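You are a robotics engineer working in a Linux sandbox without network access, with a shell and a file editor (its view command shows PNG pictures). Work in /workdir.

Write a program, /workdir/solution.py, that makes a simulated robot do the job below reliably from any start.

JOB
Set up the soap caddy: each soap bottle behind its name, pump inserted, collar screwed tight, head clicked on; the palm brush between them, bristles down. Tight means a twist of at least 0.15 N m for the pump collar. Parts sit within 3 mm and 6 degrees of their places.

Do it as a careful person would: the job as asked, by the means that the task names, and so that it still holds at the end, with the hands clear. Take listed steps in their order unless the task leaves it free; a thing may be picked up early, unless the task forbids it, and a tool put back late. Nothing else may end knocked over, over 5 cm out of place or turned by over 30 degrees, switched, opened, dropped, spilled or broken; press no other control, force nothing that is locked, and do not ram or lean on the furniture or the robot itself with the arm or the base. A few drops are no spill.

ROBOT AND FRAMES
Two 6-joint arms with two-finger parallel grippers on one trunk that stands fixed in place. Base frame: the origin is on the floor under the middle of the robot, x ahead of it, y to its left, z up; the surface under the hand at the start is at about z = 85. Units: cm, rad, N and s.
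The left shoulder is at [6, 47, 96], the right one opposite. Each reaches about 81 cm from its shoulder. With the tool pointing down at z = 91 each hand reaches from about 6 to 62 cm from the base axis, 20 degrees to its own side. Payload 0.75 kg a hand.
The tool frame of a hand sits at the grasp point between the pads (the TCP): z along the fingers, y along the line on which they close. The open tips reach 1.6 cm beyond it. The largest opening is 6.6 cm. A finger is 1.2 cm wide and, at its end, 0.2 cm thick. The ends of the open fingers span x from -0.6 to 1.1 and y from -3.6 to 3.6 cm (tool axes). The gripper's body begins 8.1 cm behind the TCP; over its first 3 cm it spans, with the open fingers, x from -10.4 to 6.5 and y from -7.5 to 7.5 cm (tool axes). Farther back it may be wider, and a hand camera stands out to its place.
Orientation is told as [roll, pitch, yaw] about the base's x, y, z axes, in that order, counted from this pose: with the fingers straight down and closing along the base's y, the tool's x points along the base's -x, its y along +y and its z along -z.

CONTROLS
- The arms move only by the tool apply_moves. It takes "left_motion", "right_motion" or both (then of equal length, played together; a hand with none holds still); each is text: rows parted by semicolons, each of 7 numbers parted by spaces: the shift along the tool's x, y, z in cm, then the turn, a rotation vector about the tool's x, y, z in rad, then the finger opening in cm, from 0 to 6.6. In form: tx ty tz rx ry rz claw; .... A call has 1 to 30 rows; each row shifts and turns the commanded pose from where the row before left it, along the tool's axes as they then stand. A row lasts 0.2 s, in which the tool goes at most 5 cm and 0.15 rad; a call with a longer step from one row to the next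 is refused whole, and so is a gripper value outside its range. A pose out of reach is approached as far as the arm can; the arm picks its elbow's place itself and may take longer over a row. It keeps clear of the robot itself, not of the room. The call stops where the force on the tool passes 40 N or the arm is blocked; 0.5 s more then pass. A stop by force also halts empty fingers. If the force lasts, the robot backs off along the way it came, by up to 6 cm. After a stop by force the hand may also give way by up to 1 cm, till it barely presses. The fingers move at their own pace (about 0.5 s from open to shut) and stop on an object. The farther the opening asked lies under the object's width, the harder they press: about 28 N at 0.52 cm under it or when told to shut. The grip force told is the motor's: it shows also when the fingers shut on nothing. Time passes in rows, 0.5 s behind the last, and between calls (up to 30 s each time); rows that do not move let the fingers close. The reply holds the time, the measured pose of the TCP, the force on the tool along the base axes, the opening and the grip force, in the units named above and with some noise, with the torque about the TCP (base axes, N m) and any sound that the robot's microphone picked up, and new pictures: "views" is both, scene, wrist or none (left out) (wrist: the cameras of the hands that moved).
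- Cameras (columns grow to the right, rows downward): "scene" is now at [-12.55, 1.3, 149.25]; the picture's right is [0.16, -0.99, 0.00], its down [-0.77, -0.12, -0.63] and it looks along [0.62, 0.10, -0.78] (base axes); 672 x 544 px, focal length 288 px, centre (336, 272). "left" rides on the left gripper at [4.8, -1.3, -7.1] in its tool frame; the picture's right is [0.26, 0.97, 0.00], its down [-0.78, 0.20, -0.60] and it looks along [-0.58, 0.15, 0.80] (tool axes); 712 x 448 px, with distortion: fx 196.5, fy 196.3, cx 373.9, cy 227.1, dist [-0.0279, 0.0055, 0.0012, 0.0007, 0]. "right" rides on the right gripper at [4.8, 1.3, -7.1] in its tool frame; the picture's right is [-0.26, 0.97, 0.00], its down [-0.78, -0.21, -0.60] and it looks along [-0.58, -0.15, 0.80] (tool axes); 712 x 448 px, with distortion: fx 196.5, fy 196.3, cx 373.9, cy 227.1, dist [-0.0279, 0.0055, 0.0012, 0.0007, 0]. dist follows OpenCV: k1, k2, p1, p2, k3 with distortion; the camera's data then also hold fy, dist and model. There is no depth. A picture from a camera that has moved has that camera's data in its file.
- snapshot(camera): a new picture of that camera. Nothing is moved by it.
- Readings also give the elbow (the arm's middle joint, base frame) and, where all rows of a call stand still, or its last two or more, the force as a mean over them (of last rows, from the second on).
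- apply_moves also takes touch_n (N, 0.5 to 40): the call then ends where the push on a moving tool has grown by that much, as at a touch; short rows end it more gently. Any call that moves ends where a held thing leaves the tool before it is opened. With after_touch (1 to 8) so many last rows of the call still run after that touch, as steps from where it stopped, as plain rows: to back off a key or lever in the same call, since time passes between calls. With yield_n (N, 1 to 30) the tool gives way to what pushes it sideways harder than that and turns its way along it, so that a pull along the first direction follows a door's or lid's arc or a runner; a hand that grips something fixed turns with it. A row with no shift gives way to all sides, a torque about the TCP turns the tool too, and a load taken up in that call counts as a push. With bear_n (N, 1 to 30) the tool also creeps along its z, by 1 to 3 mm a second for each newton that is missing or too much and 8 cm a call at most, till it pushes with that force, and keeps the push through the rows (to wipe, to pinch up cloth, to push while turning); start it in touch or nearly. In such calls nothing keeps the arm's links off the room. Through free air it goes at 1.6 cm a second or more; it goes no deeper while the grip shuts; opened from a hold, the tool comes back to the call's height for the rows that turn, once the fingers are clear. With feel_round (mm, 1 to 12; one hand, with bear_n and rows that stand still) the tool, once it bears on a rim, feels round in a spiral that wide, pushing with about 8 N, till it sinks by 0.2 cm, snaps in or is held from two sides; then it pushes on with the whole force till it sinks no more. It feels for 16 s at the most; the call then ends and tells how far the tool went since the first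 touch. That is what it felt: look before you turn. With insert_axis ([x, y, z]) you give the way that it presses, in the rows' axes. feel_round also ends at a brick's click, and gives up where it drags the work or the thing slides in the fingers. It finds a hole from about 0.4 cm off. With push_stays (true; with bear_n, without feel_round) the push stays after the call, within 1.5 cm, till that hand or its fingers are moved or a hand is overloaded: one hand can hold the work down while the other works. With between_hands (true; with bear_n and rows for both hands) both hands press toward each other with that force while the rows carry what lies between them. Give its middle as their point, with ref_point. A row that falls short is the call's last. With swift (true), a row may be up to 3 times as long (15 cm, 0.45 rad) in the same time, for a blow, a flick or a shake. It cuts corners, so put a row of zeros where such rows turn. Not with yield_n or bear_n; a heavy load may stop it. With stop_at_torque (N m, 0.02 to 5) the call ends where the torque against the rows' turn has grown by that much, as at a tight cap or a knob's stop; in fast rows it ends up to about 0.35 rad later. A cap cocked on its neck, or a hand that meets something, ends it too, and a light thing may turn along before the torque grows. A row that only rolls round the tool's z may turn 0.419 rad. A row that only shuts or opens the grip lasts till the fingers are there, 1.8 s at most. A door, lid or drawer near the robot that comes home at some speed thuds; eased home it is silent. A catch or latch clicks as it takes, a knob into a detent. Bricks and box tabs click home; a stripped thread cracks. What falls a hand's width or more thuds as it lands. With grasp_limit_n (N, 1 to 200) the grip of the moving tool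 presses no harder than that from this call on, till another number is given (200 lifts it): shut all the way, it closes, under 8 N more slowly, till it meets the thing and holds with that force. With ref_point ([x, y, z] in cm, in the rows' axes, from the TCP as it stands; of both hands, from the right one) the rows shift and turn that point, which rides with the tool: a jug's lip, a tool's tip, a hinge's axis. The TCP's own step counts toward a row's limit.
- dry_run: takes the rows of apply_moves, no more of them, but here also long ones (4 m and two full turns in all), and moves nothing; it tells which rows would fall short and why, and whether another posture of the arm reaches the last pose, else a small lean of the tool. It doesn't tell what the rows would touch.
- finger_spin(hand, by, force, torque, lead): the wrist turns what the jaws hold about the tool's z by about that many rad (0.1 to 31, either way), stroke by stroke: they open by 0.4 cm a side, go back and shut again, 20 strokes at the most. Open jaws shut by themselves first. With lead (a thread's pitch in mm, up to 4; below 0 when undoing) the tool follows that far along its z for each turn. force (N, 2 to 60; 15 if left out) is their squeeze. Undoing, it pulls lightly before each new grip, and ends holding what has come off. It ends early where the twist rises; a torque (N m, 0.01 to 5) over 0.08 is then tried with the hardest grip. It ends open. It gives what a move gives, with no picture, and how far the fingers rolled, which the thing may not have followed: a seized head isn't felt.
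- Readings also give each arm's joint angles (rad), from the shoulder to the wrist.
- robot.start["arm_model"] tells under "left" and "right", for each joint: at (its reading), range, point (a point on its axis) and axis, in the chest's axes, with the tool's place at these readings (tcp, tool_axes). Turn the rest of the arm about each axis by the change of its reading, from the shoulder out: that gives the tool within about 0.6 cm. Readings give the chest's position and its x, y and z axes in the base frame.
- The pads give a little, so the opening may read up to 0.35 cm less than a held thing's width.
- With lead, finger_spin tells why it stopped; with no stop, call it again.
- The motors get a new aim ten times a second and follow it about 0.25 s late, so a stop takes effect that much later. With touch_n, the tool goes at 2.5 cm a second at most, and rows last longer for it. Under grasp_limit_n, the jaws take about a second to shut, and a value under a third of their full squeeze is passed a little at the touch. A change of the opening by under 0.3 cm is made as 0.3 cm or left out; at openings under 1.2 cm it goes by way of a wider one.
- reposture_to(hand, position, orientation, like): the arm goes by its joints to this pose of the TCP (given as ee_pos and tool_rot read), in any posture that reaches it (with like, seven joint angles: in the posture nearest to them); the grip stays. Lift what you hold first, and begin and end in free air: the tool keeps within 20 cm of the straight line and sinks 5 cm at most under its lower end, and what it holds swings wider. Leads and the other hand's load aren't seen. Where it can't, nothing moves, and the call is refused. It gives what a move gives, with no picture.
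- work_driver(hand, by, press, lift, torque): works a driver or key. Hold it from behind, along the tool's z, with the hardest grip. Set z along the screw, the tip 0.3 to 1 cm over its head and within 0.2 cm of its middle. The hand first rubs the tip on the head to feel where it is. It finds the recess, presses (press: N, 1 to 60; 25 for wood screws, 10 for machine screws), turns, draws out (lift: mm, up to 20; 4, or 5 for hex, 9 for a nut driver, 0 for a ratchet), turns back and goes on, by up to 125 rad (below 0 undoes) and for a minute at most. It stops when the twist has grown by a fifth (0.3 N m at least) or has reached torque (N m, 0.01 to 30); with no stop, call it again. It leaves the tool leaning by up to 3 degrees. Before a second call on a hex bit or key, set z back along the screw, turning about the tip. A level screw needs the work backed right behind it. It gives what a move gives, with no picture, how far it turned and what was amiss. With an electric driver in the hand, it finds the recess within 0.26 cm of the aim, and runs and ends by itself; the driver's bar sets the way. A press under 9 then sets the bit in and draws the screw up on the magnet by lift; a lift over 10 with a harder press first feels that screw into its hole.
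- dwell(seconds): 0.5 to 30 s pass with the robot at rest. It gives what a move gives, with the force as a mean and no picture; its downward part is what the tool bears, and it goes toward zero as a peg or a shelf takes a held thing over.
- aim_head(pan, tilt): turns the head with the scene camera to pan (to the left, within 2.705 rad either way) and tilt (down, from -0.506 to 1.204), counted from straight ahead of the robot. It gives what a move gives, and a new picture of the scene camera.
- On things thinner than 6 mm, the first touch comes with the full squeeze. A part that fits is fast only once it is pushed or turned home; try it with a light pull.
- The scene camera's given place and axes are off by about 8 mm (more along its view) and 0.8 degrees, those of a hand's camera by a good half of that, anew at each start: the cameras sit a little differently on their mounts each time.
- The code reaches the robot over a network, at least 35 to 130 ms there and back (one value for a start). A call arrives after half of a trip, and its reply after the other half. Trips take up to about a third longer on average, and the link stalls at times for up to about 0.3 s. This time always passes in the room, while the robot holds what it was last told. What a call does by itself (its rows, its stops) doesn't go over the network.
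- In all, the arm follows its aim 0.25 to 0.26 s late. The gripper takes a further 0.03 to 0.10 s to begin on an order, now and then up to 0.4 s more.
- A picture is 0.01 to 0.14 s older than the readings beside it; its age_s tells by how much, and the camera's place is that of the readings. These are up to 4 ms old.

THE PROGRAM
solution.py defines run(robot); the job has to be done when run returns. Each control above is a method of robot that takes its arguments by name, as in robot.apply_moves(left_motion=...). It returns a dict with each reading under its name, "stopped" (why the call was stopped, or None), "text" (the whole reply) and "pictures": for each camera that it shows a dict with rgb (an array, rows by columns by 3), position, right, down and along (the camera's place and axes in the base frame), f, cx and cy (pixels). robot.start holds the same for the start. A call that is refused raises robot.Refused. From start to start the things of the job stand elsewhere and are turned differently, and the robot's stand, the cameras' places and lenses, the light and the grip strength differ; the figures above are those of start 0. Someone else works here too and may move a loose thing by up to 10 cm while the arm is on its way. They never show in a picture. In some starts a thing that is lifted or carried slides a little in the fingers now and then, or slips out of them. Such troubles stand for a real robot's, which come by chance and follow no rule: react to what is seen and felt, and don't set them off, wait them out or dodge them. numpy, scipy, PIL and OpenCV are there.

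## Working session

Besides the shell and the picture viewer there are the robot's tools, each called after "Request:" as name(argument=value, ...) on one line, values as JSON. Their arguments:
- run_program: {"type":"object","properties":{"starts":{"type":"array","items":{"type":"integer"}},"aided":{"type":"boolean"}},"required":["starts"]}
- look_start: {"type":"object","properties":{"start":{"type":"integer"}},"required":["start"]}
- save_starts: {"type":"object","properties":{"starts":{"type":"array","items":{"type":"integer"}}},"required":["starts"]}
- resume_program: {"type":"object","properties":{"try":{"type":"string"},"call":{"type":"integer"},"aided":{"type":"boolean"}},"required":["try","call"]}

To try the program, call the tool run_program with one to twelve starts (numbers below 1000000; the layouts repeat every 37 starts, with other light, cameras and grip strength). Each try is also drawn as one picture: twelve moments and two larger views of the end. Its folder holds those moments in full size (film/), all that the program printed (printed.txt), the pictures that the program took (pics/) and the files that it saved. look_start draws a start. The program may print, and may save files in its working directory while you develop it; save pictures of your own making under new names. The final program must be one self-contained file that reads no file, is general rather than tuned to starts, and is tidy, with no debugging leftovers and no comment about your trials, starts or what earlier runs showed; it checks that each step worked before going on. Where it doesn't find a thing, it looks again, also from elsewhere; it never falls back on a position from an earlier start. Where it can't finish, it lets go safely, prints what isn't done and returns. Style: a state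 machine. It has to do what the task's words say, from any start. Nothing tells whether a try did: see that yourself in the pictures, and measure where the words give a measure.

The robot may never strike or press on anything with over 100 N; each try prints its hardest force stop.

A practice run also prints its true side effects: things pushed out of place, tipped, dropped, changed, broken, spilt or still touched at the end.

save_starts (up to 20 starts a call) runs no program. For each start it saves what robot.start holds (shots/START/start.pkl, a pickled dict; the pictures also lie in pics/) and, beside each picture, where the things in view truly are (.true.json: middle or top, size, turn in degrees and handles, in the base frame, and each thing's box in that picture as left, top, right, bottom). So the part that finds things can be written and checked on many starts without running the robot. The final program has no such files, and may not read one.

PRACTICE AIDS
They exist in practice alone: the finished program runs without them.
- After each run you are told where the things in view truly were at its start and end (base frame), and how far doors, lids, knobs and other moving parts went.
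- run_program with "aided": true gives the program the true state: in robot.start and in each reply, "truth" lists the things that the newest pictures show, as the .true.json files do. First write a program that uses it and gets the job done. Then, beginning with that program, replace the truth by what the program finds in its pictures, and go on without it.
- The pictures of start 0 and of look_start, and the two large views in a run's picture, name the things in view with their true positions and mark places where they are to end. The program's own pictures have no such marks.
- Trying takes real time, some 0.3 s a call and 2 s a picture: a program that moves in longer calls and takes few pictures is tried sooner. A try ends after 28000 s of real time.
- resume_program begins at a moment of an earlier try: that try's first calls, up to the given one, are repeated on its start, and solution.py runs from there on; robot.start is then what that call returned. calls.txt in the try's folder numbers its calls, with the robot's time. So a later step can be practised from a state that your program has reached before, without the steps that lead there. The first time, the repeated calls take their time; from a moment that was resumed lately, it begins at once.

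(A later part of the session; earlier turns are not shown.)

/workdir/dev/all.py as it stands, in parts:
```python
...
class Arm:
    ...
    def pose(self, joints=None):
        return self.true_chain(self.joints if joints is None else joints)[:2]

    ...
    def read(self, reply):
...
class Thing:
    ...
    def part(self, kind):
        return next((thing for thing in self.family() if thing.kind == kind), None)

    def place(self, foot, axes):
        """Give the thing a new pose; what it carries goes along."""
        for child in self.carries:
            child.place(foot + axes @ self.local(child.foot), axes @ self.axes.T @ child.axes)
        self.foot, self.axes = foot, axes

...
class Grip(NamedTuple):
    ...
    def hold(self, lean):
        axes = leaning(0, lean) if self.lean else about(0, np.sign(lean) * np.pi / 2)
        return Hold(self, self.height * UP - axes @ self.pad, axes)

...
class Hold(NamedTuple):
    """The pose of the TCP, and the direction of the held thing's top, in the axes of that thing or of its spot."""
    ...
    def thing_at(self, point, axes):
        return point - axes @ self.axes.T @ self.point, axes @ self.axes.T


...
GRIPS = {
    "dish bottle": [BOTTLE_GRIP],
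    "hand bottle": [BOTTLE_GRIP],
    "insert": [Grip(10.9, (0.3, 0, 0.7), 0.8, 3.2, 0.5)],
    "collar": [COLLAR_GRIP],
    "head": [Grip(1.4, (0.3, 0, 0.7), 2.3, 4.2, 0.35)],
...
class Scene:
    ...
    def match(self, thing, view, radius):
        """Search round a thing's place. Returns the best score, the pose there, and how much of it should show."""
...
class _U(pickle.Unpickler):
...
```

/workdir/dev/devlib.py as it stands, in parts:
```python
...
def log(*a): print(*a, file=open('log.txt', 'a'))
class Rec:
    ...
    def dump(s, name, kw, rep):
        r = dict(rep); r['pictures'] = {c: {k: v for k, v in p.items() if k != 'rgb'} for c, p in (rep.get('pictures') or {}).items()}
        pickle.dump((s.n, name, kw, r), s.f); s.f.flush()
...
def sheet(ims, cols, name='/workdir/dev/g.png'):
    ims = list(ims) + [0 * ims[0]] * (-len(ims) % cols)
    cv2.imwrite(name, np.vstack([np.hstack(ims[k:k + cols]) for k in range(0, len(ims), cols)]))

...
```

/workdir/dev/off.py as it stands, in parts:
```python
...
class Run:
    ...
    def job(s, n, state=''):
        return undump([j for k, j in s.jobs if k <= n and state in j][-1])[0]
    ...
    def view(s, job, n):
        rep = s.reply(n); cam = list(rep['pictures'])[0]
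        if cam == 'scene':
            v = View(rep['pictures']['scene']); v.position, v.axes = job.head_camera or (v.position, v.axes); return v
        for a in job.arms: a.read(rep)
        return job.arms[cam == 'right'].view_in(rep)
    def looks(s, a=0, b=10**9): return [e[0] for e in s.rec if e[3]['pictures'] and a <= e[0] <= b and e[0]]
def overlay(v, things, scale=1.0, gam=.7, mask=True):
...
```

View /workdir/dev/g.png

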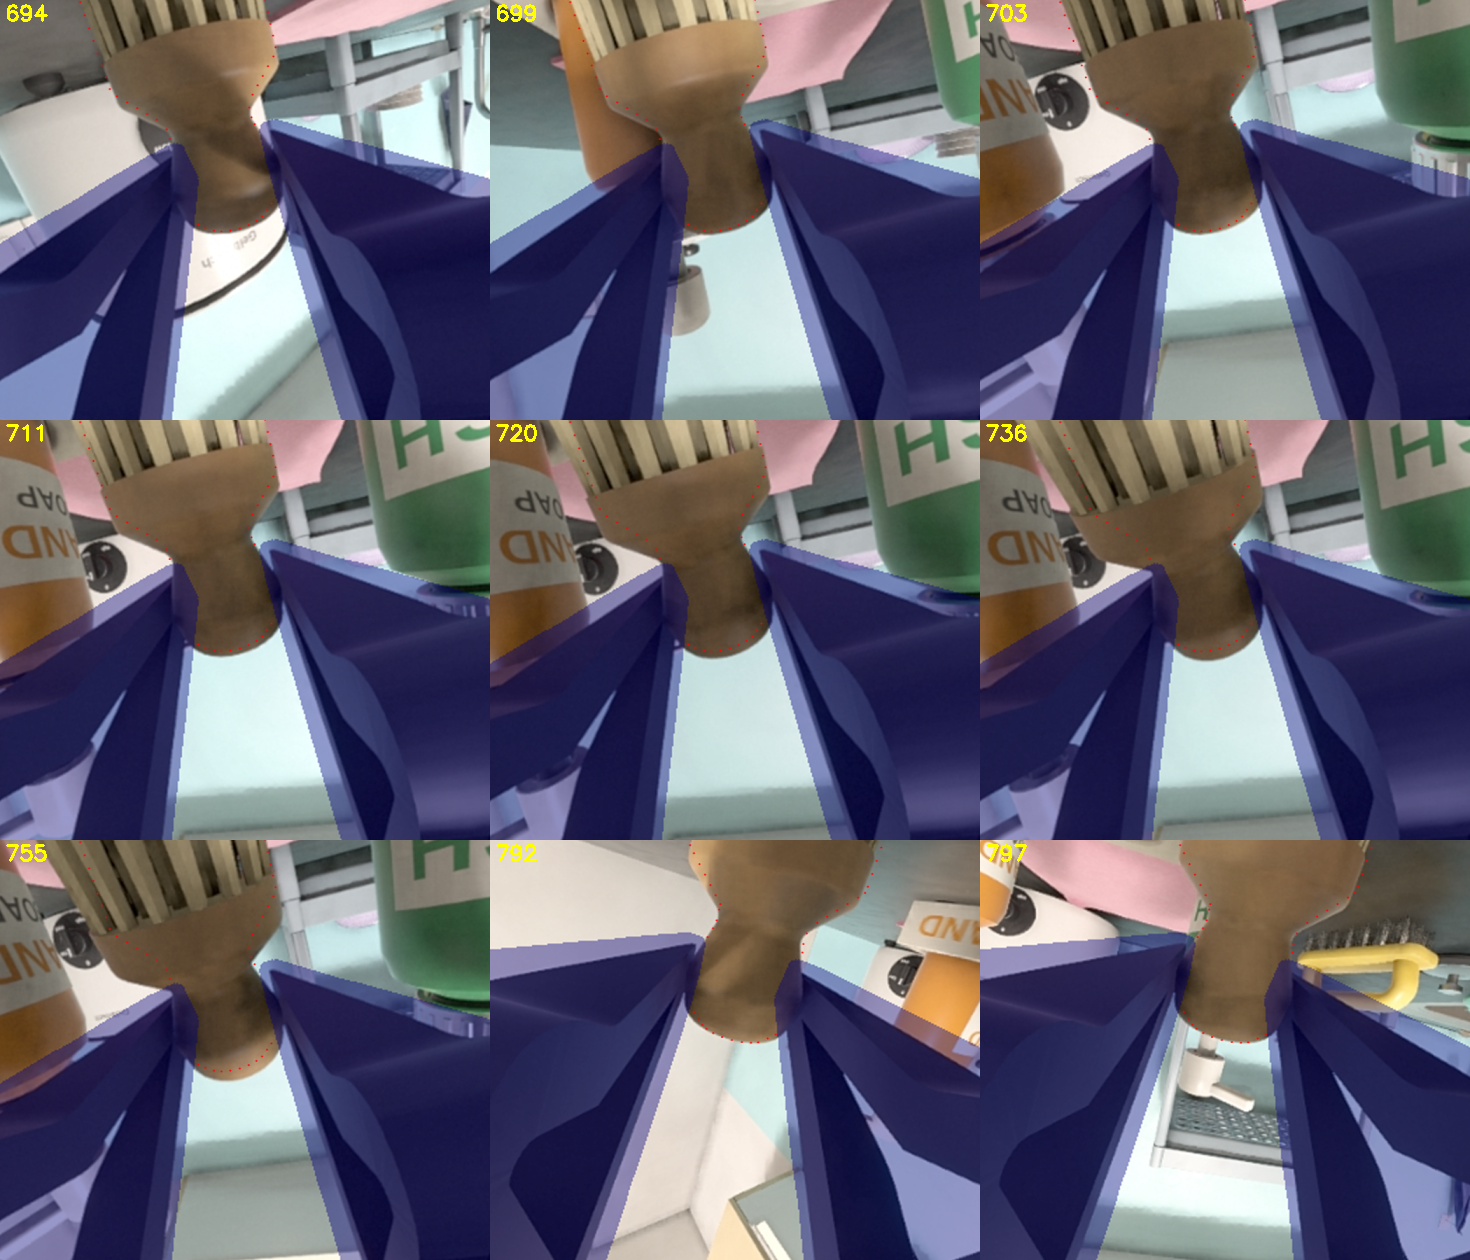

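```bash
cd /workdir && cat > dev/w3.py <<'E'
import glob,re,collections,numpy as np
S=collections.defaultdict(list)
for f in sorted(glob.glob('runs/02[47]_*/log.txt')):
    L=open(f).read().split('\n')
    for i,l in enumerate(L):
        m=re.match(r'  \[(\d+)\] hold (\S+) (\S+) ([a-z ]+):(\S+),(\S+),(\S+)(?: y\S+)?(?: t([\d.]+))? tilt (\S+)',l)
        if m:
            n=m[1]; fits=[x for x in L[max(0,i-11):i] if x.startswith(f'  [{n}]    fit')]
            k=m[4].split()[-1]; S[k].append((float(m[3]),float(fits[0].split()[2]),len(fits)>1))
            dt=abs(float(m[8] or 0)-float(m[9]))
            if len(fits)>1 or dt>3: print(f[5:-8],n,k,'ref',m[3],'now',fits[0].split()[2],'best',max(float(x.split()[2]) for x in fits),'err',m[5],m[6],m[7],'t',m[8],m[9]) if not (f[5:-8]=='027_start14' and k=='brush') else 0
for k,v in S.items():
    v=np.array(v); print(k,len(v),'ref',np.percentile(v[:,0],[5,50,95]),'now',np.percentile(v[:,1],[5,50,95]),'searched',v[:,2].sum())
E
python3 dev/w3.py | cut -c1-140 | awk 'NR%1==0' | tail -90
```

```text
024_start6 387 collar ref 0.98 now 0.64 best 0.68 err 5.4 1.8 0.4 t None 0.3
024_start6 556 head ref 0.76 now 0.6 best 0.68 err 7.5 -1.9 1.2 t 2 1.0
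024_start6 568 head ref 0.76 now 0.6 best 0.68 err 7.5 -1.8 1.3 t 3 0.1
024_start6 659 head ref 0.76 now 0.6 best 0.72 err 7.8 -2.5 -0.9 t None 0.3
024_start6 717 head ref 0.76 now 0.68 best 0.68 err 7.6 -1.7 0.3 t 4 0.5
024_start6 725 head ref 0.76 now 0.56 best 0.64 err 6.7 -2.5 -0.1 t 3 0.3
024_start6 733 head ref 0.76 now 0.6 best 0.72 err 7.6 -1.4 0.3 t 3 0.2
024_start6 745 head ref 0.64 now 0.44 best 0.64 err 8.2 -3.4 0.5 t 5 1.6
024_start6 779 brush ref 0.65 now 0.41 best 0.49 err 7.0 -2.0 1.0 t None 0.4
024_start7 136 collar ref 0.8 now 0.66 best 0.8 err 1.7 4.7 0.7 t None 0.7
024_start7 260 bottle ref 0.74 now 0.38 best 0.74 err 3.6 1.7 10.4 t 18 19.0
024_start7 262 bottle ref 0.74 now 0.59 best 0.64 err 3.4 2.4 1.0 t None 1.2
024_start7 264 bottle ref 0.74 now 0.51 best 0.53 err 4.8 2.5 -0.4 t None 0.8
024_start7 333 collar ref 0.7 now 0.41 best 0.7 err 3.1 4.1 1.2 t 3 2.1
024_start7 491 head ref 0.68 now 0.52 best 0.6 err 2.0 2.7 0.9 t 3 0.2
024_start7 500 head ref 0.68 now 0.52 best 0.68 err 2.8 2.6 0.4 t 3 2.9
024_start7 508 head ref 0.68 now 0.6 best 0.6 err 2.1 2.3 0.3 t 6 0.2
024_start7 516 head ref 0.68 now 0.6 best 0.6 err 2.6 2.5 0.1 t 6 0.2
024_start7 526 head ref 0.68 now 0.6 best 0.6 err 2.7 2.0 -0.0 t 6 0.3
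024_start8 91 insert ref 0.98 now 0.42 best 0.98 err 0.3 2.5 3.8 t 17 13.7
024_start8 93 insert ref 0.98 now 0.86 best 0.86 err 1.6 1.9 4.6 t 18 14.7
024_start8 95 insert ref 0.98 now 0.83 best 0.83 err 1.5 1.8 1.1 t None 3.4
024_start8 134 collar ref 1.0 now 0.54 best 0.54 err -0.4 4.1 0.5 t None 1.1
024_start8 136 collar ref 0.55 now 0.3 best 0.55 err -0.8 3.9 2.2 t None 2.0
024_start9 128 collar ref 0.84 now 0.69 best 0.84 err 4.5 -2.1 1.3 t 2 1.7
024_start9 132 collar ref 0.84 now 0.64 best 0.64 err 4.8 -2.4 0.2 t 2 1.5
024_start9 245 bottle ref 0.84 now 0.32 best 0.84 err 5.7 -4.3 12.0 t 15 18.1
024_start9 255 bottle ref 0.8 now 0.55 best 0.8 err 5.0 -3.1 3.3 t None 2.8
024_start9 330 collar ref 0.93 now 0.0 best 0.93 err 3.3 -3.0 0.1 t None 1.1
024_start9 573 brush ref 0.34 now 0.19 best 0.34 err 8.6 -2.9 2.1 t None 9.4
024_start9 581 brush ref 0.38 now 0.23 best 0.38 err 2.7 -2.0 5.0 t 12 11.7
027_start11 481 head ref 0.64 now 0.44 best 0.52 err 2.4 -4.5 0.4 t None 1.0
027_start11 641 head ref 0.64 now 0.56 best 0.56 err 1.3 -4.1 2.9 t 5 0.4
027_start11 643 head ref 0.64 now 0.56 best 0.56 err 0.5 -3.8 4.3 t 5 0.6
027_start11 652 head ref 0.76 now 0.48 best 0.76 err 0.6 -3.5 2.1 t 5 2.7
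027_start11 765 brush ref 0.42 now 0.2 best 0.42 err 2.4 -3.8 8.9 t 16 20.6
027_start11 767 brush ref 0.42 now 0.22 best 0.25 err 2.0 -3.5 2.1 t 3 3.2
027_start12 131 collar ref 1.0 now 0.45 best 0.51 err -1.0 -2.7 0.1 t None 0.4
027_start12 133 collar ref 1.0 now 0.48 best 0.52 err -1.7 -2.2 0.6 t None 0.6
027_start12 135 collar ref 1.0 now 0.5 best 0.52 err -1.1 -2.2 -0.2 t None 0.5
027_start12 536 brush ref 0.38 now 0.22 best 0.33 err -3.2 -1.0 2.6 t 4 0.3
027_start14 99 insert ref 0.88 now 0.71 best 0.88 err 1.9 4.0 0.1 t None 0.6
027_start14 141 collar ref 1.0 now 0.7 best 0.7 err 1.2 3.5 -0.3 t None 0.6
027_start14 143 collar ref 1.0 now 0.74 best 0.74 err 0.3 4.1 0.6 t None 0.5
027_start14 397 bottle ref 0.71 now 0.43 best 0.71 err 2.5 2.3 2.7 t None 1.0
027_start15 135 collar ref 0.96 now 0.73 best 0.8 err -1.4 2.7 -0.9 t None 0.4
027_start15 137 collar ref 0.96 now 0.73 best 0.78 err -0.8 1.6 0.0 t None 0.5
027_start15 328 collar ref 0.84 now 0.7 best 0.84 err -1.2 3.9 0.1 t None 0.3
027_start15 500 head ref 0.68 now 0.44 best 0.68 err 0.5 0.5 -0.7 t None 1.7
027_start15 646 brush ref 0.58 now 0.44 best 0.48 err -0.6 1.8 0.6 t None 0.1
027_start15 648 brush ref 0.58 now 0.42 best 0.45 err -1.6 1.8 1.3 t None 0.1
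027_start17 156 collar ref 1.0 now 0.67 best 0.75 err -5.8 0.4 5.1 t 17 17.1
027_start17 160 collar ref 1.0 now 0.64 best 0.69 err -5.5 0.2 -0.3 t None 0.5
027_start17 399 collar ref 0.8 now 0.67 best 0.8 err -5.6 1.4 -1.1 t None 1.3
027_start17 606 head ref 0.76 now 0.52 best 0.56 err -5.5 0.9 -0.3 t None 0.3
027_start17 624 head ref 0.76 now 0.52 best 0.52 err -5.5 -0.2 -0.3 t None 0.2
027_start17 633 head ref 0.76 now 0.52 best 0.6 err -5.7 -0.1 -0.6 t None 0.0
027_start17 641 head ref 0.76 now 0.6 best 0.6 err -5.6 0.2 -1.0 t None 0.5
027_start17 715 brush ref 0.5 now 0.38 best 0.5 err -4.6 -0.7 2.1 t None 3.7
027_start19 58 bottle ref 0.26 now 0.02 best 0.26 err 19.3 -20.9 22.3 t 50 26.8
027_start19 60 bottle ref 0.26 now 0.23 best 0.23 err 20.2 -21.1 20.5 t 50 25.3
027_start19 62 bottle ref 0.26 now 0.23 best 0.23 err 19.7 -21.0 21.6 t 50 25.3
027_start19 115 bottle ref 0.83 now 0.55 best 0.55 err 5.6 -5.1 2.2 t 2 0.6
027_start19 234 collar ref 0.53 now 0.14 best 0.53 err 3.5 -5.5 1.0 t None 1.1
027_start19 420 collar ref 1.0 now 0.59 best 0.6 err 3.5 -5.2 0.9 t None 0.5
027_start19 422 collar ref 1.0 now 0.61 best 0.62 err 4.0 -4.0 1.4 t None 0.7
027_start19 424 collar ref 1.0 now 0.59 best 0.6 err 3.2 -4.9 0.6 t None 0.5
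027_start19 600 brush ref 0.36 now 0.29 best 0.35 err 3.5 -5.2 0.6 t None 0.2
027_start20 133 collar ref 1.0 now 0.52 best 0.54 err 1.1 -3.5 0.8 t None 0.8
027_start20 135 collar ref 1.0 now 0.56 best 0.56 err 0.2 -4.3 0.2 t None 0.7
027_start20 137 collar ref 1.0 now 0.56 best 0.56 err 1.0 -3.7 0.6 t None 0.7
027_start20 554 brush ref 0.48 now 0.37 best 0.43 err 0.1 -3.1 1.6 t None 0.6
027_start21 136 collar ref 0.89 now 0.7 best 0.81 err 0.2 1.9 -0.8 t None 0.3
027_start21 138 collar ref 0.78 now 0.64 best 0.78 err 0.0 2.4 0.7 t None 1.8
027_start21 323 collar ref 0.88 now 0.6 best 0.6 err 1.8 2.1 -0.8 t None 1.1
027_start21 325 collar ref 0.88 now 0.6 best 0.6 err 1.6 2.4 -0.9 t None 0.2
027_start21 327 collar ref 0.88 now 0.6 best 0.6 err 1.1 2.1 -0.5 t None 0.7
027_start21 452 head ref 0.8 now 0.64 best 0.72 err 0.3 2.5 0.8 t None 0.1
027_start21 460 head ref 0.72 now 0.56 best 0.72 err -0.2 3.1 0.2 t None 3.0
027_start21 559 head ref 0.72 now 0.28 best 0.72 err 1.1 2.9 -0.1 t None 0.3
027_start25 120 insert ref 0.99 now 0.75 best 0.99 err 4.5 5.7 4.3 t 17 16.3
027_start25 162 collar ref 1.0 now 0.59 best 0.64 err 1.4 4.4 0.7 t None 0.3
027_start25 164 collar ref 1.0 now 0.57 best 0.61 err 1.4 4.4 0.7 t None 0.3
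027_start25 166 collar ref 1.0 now 0.55 best 0.57 err 1.2 4.3 0.1 t None 0.4
027_start25 565 head ref 0.76 now 0.0 best 0.12 err 4.1 17.7 25.2 t 86 0.5
bottle 123 ref [0.562 0.76  0.928] now [0.384 0.75  0.89 ] searched 10.0
insert 99 ref [0.42 0.76 0.98] now [0.638 0.92  0.98 ] searched 4.0
collar 109 ref [0.67 0.93 1.  ] now [0.462 0.69  0.93 ] searched 53.0
head 213 ref [0.36 0.68 0.92] now [0.36 0.6  0.92] searched 21.0
brush 42 ref [0.32  0.39  0.599] now [0.1805 0.38   0.5695] searched 16.0
```

```bash
cd /workdir && grep -v '   fit' runs/027_start19/log.txt | sed -n '/PICK seat the dish/,/SEEK/p' | head -42 | cut -c1-150; echo; grep -v '   fit\|follow' runs/027_start25/log.txt | grep -B4 -A22 'left the tool' | cut -c1-170
```

```text
[45] PICK seat the dish bottle t=None cpu=17
  [47] locate True 1 dish bottle:6.5,-4.6,0.8
  [49] locate True 2 dish bottle:6.4,-4.3,0.6
  [52] locate True 3 dish bottle:6.4,-4.3,0.6
  [54] grip left 0 5.05
[56] CARRY seat the dish bottle t=130.3 cpu=17
  [58] hold 4.24 0.26 dish bottle:19.3,-20.9,22.3 t50 tilt 26.8
  [58] locate True 1 caddy:4.6,-4.9,0.5 y-0
  [60] hold 4.24 0.26 dish bottle:20.2,-21.1,20.5 t50 tilt 25.3
  [60] locate True 2 caddy:4.4,-4.9,0.7 y-0
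[60] SEAT seat the dish bottle t=135.7 cpu=18
  [62] hold 4.24 0.26 dish bottle:19.7,-21.0,21.6 t50 tilt 25.3
  [62] refine caddy:4.2,-4.7,0.7 y-0
  [73] lower -0.45 xy [ 0.098 -0.428] F [ 0.  -0.4  3.2]
[73] LET_GO seat the dish bottle t=151.6 cpu=18
  [75] grip left 6.6 6.58
  [78] inspect [0. 0.] dish bottle:74.8,-19.9,18.7 t78
  SETBACK the dish bottle does not sit in its place ['let_go:1936']
[78] RECOVER seat the dish bottle t=157.5 cpu=18
[78] SURVEY seat the dish bottle t=157.5 cpu=18
  [80] stock caddy:4.2,-4.7,0.7 y-0 stand:3.6,-3.3,0.0 y-3 insert:2.6,-4.5,0.0 insert:4.6,-2.0,0.0 hand bottle:0.1,-8.9,0.0 brush:8.9,-4.0,0.0 collar:
[80] CHOOSE seat the dish bottle t=None cpu=19
[80] SEEK seat the dish bottle t=None cpu=19
[97] PICK seat the dish bottle t=222.6 cpu=44
  [99] locate True 1 dish bottle:5.4,-7.4,35.8 t78
  [101] locate True 2 dish bottle:5.4,-7.2,36.0 t78
  [104] locate True 3 dish bottle:5.4,-7.2,35.9 t78
  [109] grip left 0 5.02
[111] CARRY seat the dish bottle t=252.7 cpu=44
[111] SEAT seat the dish bottle t=252.7 cpu=44
  [115] hold 5.02 0.83 dish bottle:5.6,-5.1,2.2 t2 tilt 0.6
  [121] lower 0.16 xy [ 0.317 -0.044] F [ 0.  -1.1  8.6]
[121] LET_GO seat the dish bottle t=267.8 cpu=45
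  [123] grip left 6.6 6.6
[124] SURVEY seat the dish bottle t=272.0 cpu=45
  [128] stock caddy:4.2,-4.7,0.7 y-0 stand:3.6,-3.3,0.0 y-3 insert:2.6,-4.5,0.0 insert:4.6,-2.0,0.0 hand bottle:2.1,-16.9,0.0 brush:8.9,-4.0,0.0 colla
[128] CHOOSE seat the dish bottle t=None cpu=45
[128] SEEK seat the dish bottle t=None cpu=45
[146] PICK seat the dish bottle t=344.9 cpu=66
  [148] locate True 1 dish bottle:6.3,-5.8,1.1
  [150] locate True 2 dish bottle:6.3,-5.4,0.7
  [153] locate True 3 dish bottle:6.3,-5.2,0.6
```

```bash
cd /workdir/dev && cat > w2.py <<'E'
from off import *
ims=[]
for (s,jn,ns) in ((19,None,(54,58,62,68)),(25,None,(549,556,565,570))):
  r=Run(27,s)
  for n in ns:
    n=min(r.looks(n-3),key=lambda k:abs(k-n)); j=r.job(n+2,'CARRY')
    v=r.view(j,n); arm=v.arm; part=j.scene.held
    if arm: part.place(*j.hold.thing_at(*arm.pose()))
    im=overlay(v,[part],1.0)[:448,100:650]; im=cv2.resize(im,None,fx=.66,fy=.66,interpolation=cv2.INTER_AREA); cv2.putText(im,str(n),(5,20),0,.7,(0,255,255),2); ims.append(im)
sheet(ims,4)
E
python3 w2.py
```

```text
(no output)
```

View /workdir/dev/g.png

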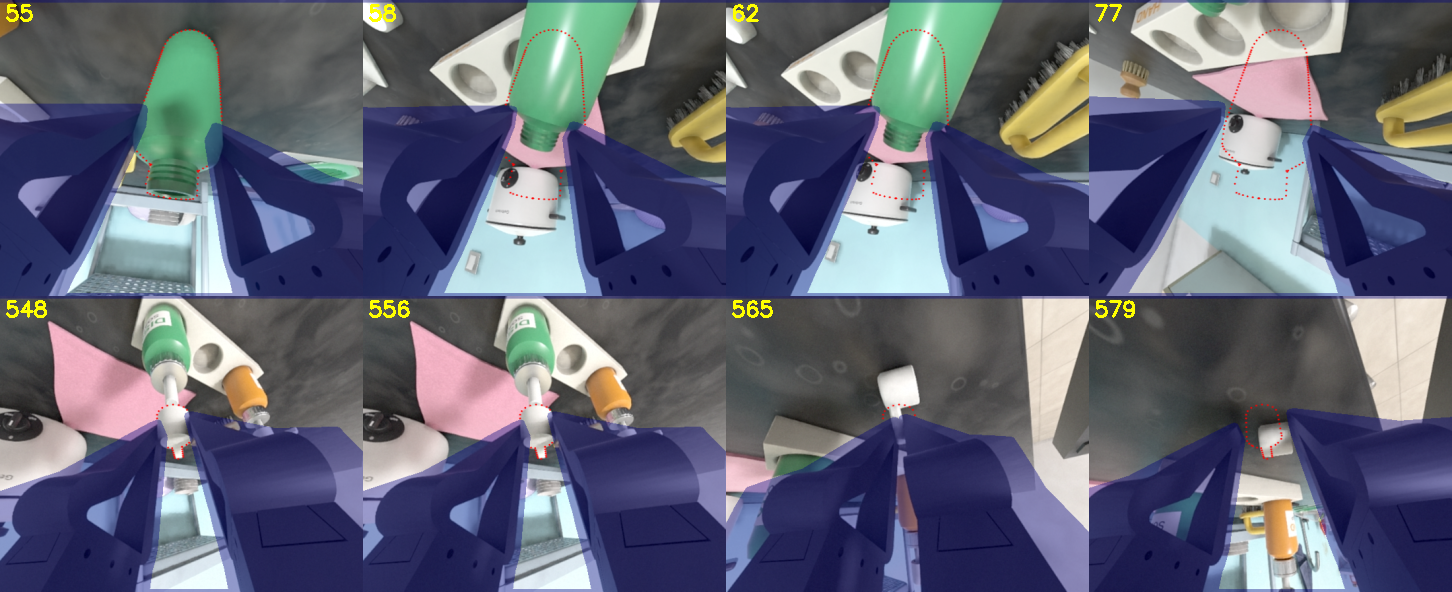

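```bash
cd /workdir/dev && cat > w4.py <<'E'
# collect hold sequences
from off import *
import re
seqs=[]
for d in sorted(glob.glob('/workdir/runs/02[47]_*')):
    r=Run(d.split('/')[-1][:3], d.split('start')[1]); L=open(d+'/log.txt').read()
    holds={int(m[1]):m[0] for m in re.finditer(r'\[(\d+)\] hold .*',L)}
    states=[(int(m[1]),m[2]) for m in re.finditer(r'^\[(\d+)\] ([A-Z_]+) ',L,re.M)]
    for (a,s0),(b,s1) in zip(states,states[1:]):
        if s0=='PICK' and s1=='CARRY':
            end=next((n for n,s in states if n>b and s in('PICK','LET_GO','SEEK')),10**6)
            try: j=r.job(b,'CARRY')
            except Exception as e: print(d,e); break
            ref=max(r.looks(a,b)); part=j.scene.held; items=[]
            for n in [ref]+[n for n in holds if b<=n<=end]:
                v=r.view(j,n); arm=v.arm; p,ax=arm.pose(); v.arm=None
                items.append((n,v,p,ax,arm.gap,holds.get(n,'')))
            seqs.append((d.split('/')[-1],part,j.hold,items))
dump(seqs,'/workdir/dev/holds.pkl'); print(len(seqs),sum(len(s[3])-1 for s in seqs))
E
python3 w4.py
```

```text
/workdir/runs/024_start0 Hold.__new__() missing 1 required positional argument: 'axes'
/workdir/runs/024_start10 Hold.__new__() missing 1 required positional argument: 'axes'
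/workdir/runs/024_start12 Hold.__new__() missing 1 required positional argument: 'axes'
/workdir/runs/024_start13 Hold.__new__() missing 1 required positional argument: 'axes'
/workdir/runs/024_start14 Hold.__new__() missing 1 required positional argument: 'axes'
/workdir/runs/024_start2 Hold.__new__() missing 1 required positional argument: 'axes'
/workdir/runs/024_start4 Hold.__new__() missing 1 required positional argument: 'axes'
/workdir/runs/024_start5 Hold.__new__() missing 1 required positional argument: 'axes'
/workdir/runs/024_start6 Hold.__new__() missing 1 required positional argument: 'axes'
/workdir/runs/024_start7 Hold.__new__() missing 1 required positional argument: 'axes'
/workdir/runs/024_start8 Hold.__new__() missing 1 required positional argument: 'axes'
/workdir/runs/024_start9 Hold.__new__() missing 1 required positional argument: 'axes'
98 349
```

```bash
cd /workdir/dev && python3 - <<'E'
s=open('w4.py').read()
s=s.replace("seqs=[]","""seqs=[]
class Any(tuple):
    def __new__(c,*a): return tuple.__new__(c,a)
def old(path):
    class U(A._U):
        def persistent_load(s,k): return Any if k[0]=='class' and k[1] in('Hold','Approach','Twist','Handling') else A._U.persistent_load(s,k)
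    u=U(open(path,'rb')); u.robot=None; j=u.load()[0]; j.hold=Hold(GRIPS[j.scene.held.kind][0],*j.hold); return j
""").replace("try: j=r.job(b,'CARRY')","try: j=r.job(b,'CARRY') if '027_' in d else old(f'{d}/job_{b}.CARRY.pkl')")
open('w4.py','w').write(s)
E
python3 w4.py; ls -la holds.pkl
```

```text
-rw-r--r-- 1 agent agent 48420207 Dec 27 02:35 holds.pklbash:  6683 Killed                     python3 w4.py
```

```bash
cd /workdir/dev && free -g | head -2; python3 - <<'E'
s=open('w4.py').read()
s=s.replace("    r=Run(d.split","    seqs=[]; r=Run(d.split").replace("dump(seqs,'/workdir/dev/holds.pkl'); print(len(seqs),sum(len(s[3])-1 for s in seqs))","    dump(seqs,'/workdir/dev/holds/'+d.split('/')[-1]+'.pkl'); print(len(seqs),sum(len(s[3])-1 for s in seqs),end=' | ')")
open('w4.py','w').write(s)
E
rm holds.pkl; mkdir -p holds; python3 w4.py; du -sh ../runs; df -h /workdir | tail -1
```

```text
               total        used        free      shared  buff/cache   available
Mem:               3           0           3           0           0           3
7 19 | 9 28 | 1 0 | 1 3 | 4 13 | 9 29 | 9 25 | 1 3 | 13 52 | 7 28 | 3 9 | 10 28 | 10 48 | 10 28 | 12 39 | 9 32 | 12 41 | 2 6 | 11 31 | 9 26 | 11 62 | 12 36 | 6.1G	../runs
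/dev/vda        252G  7.7G   74G  10% /
```

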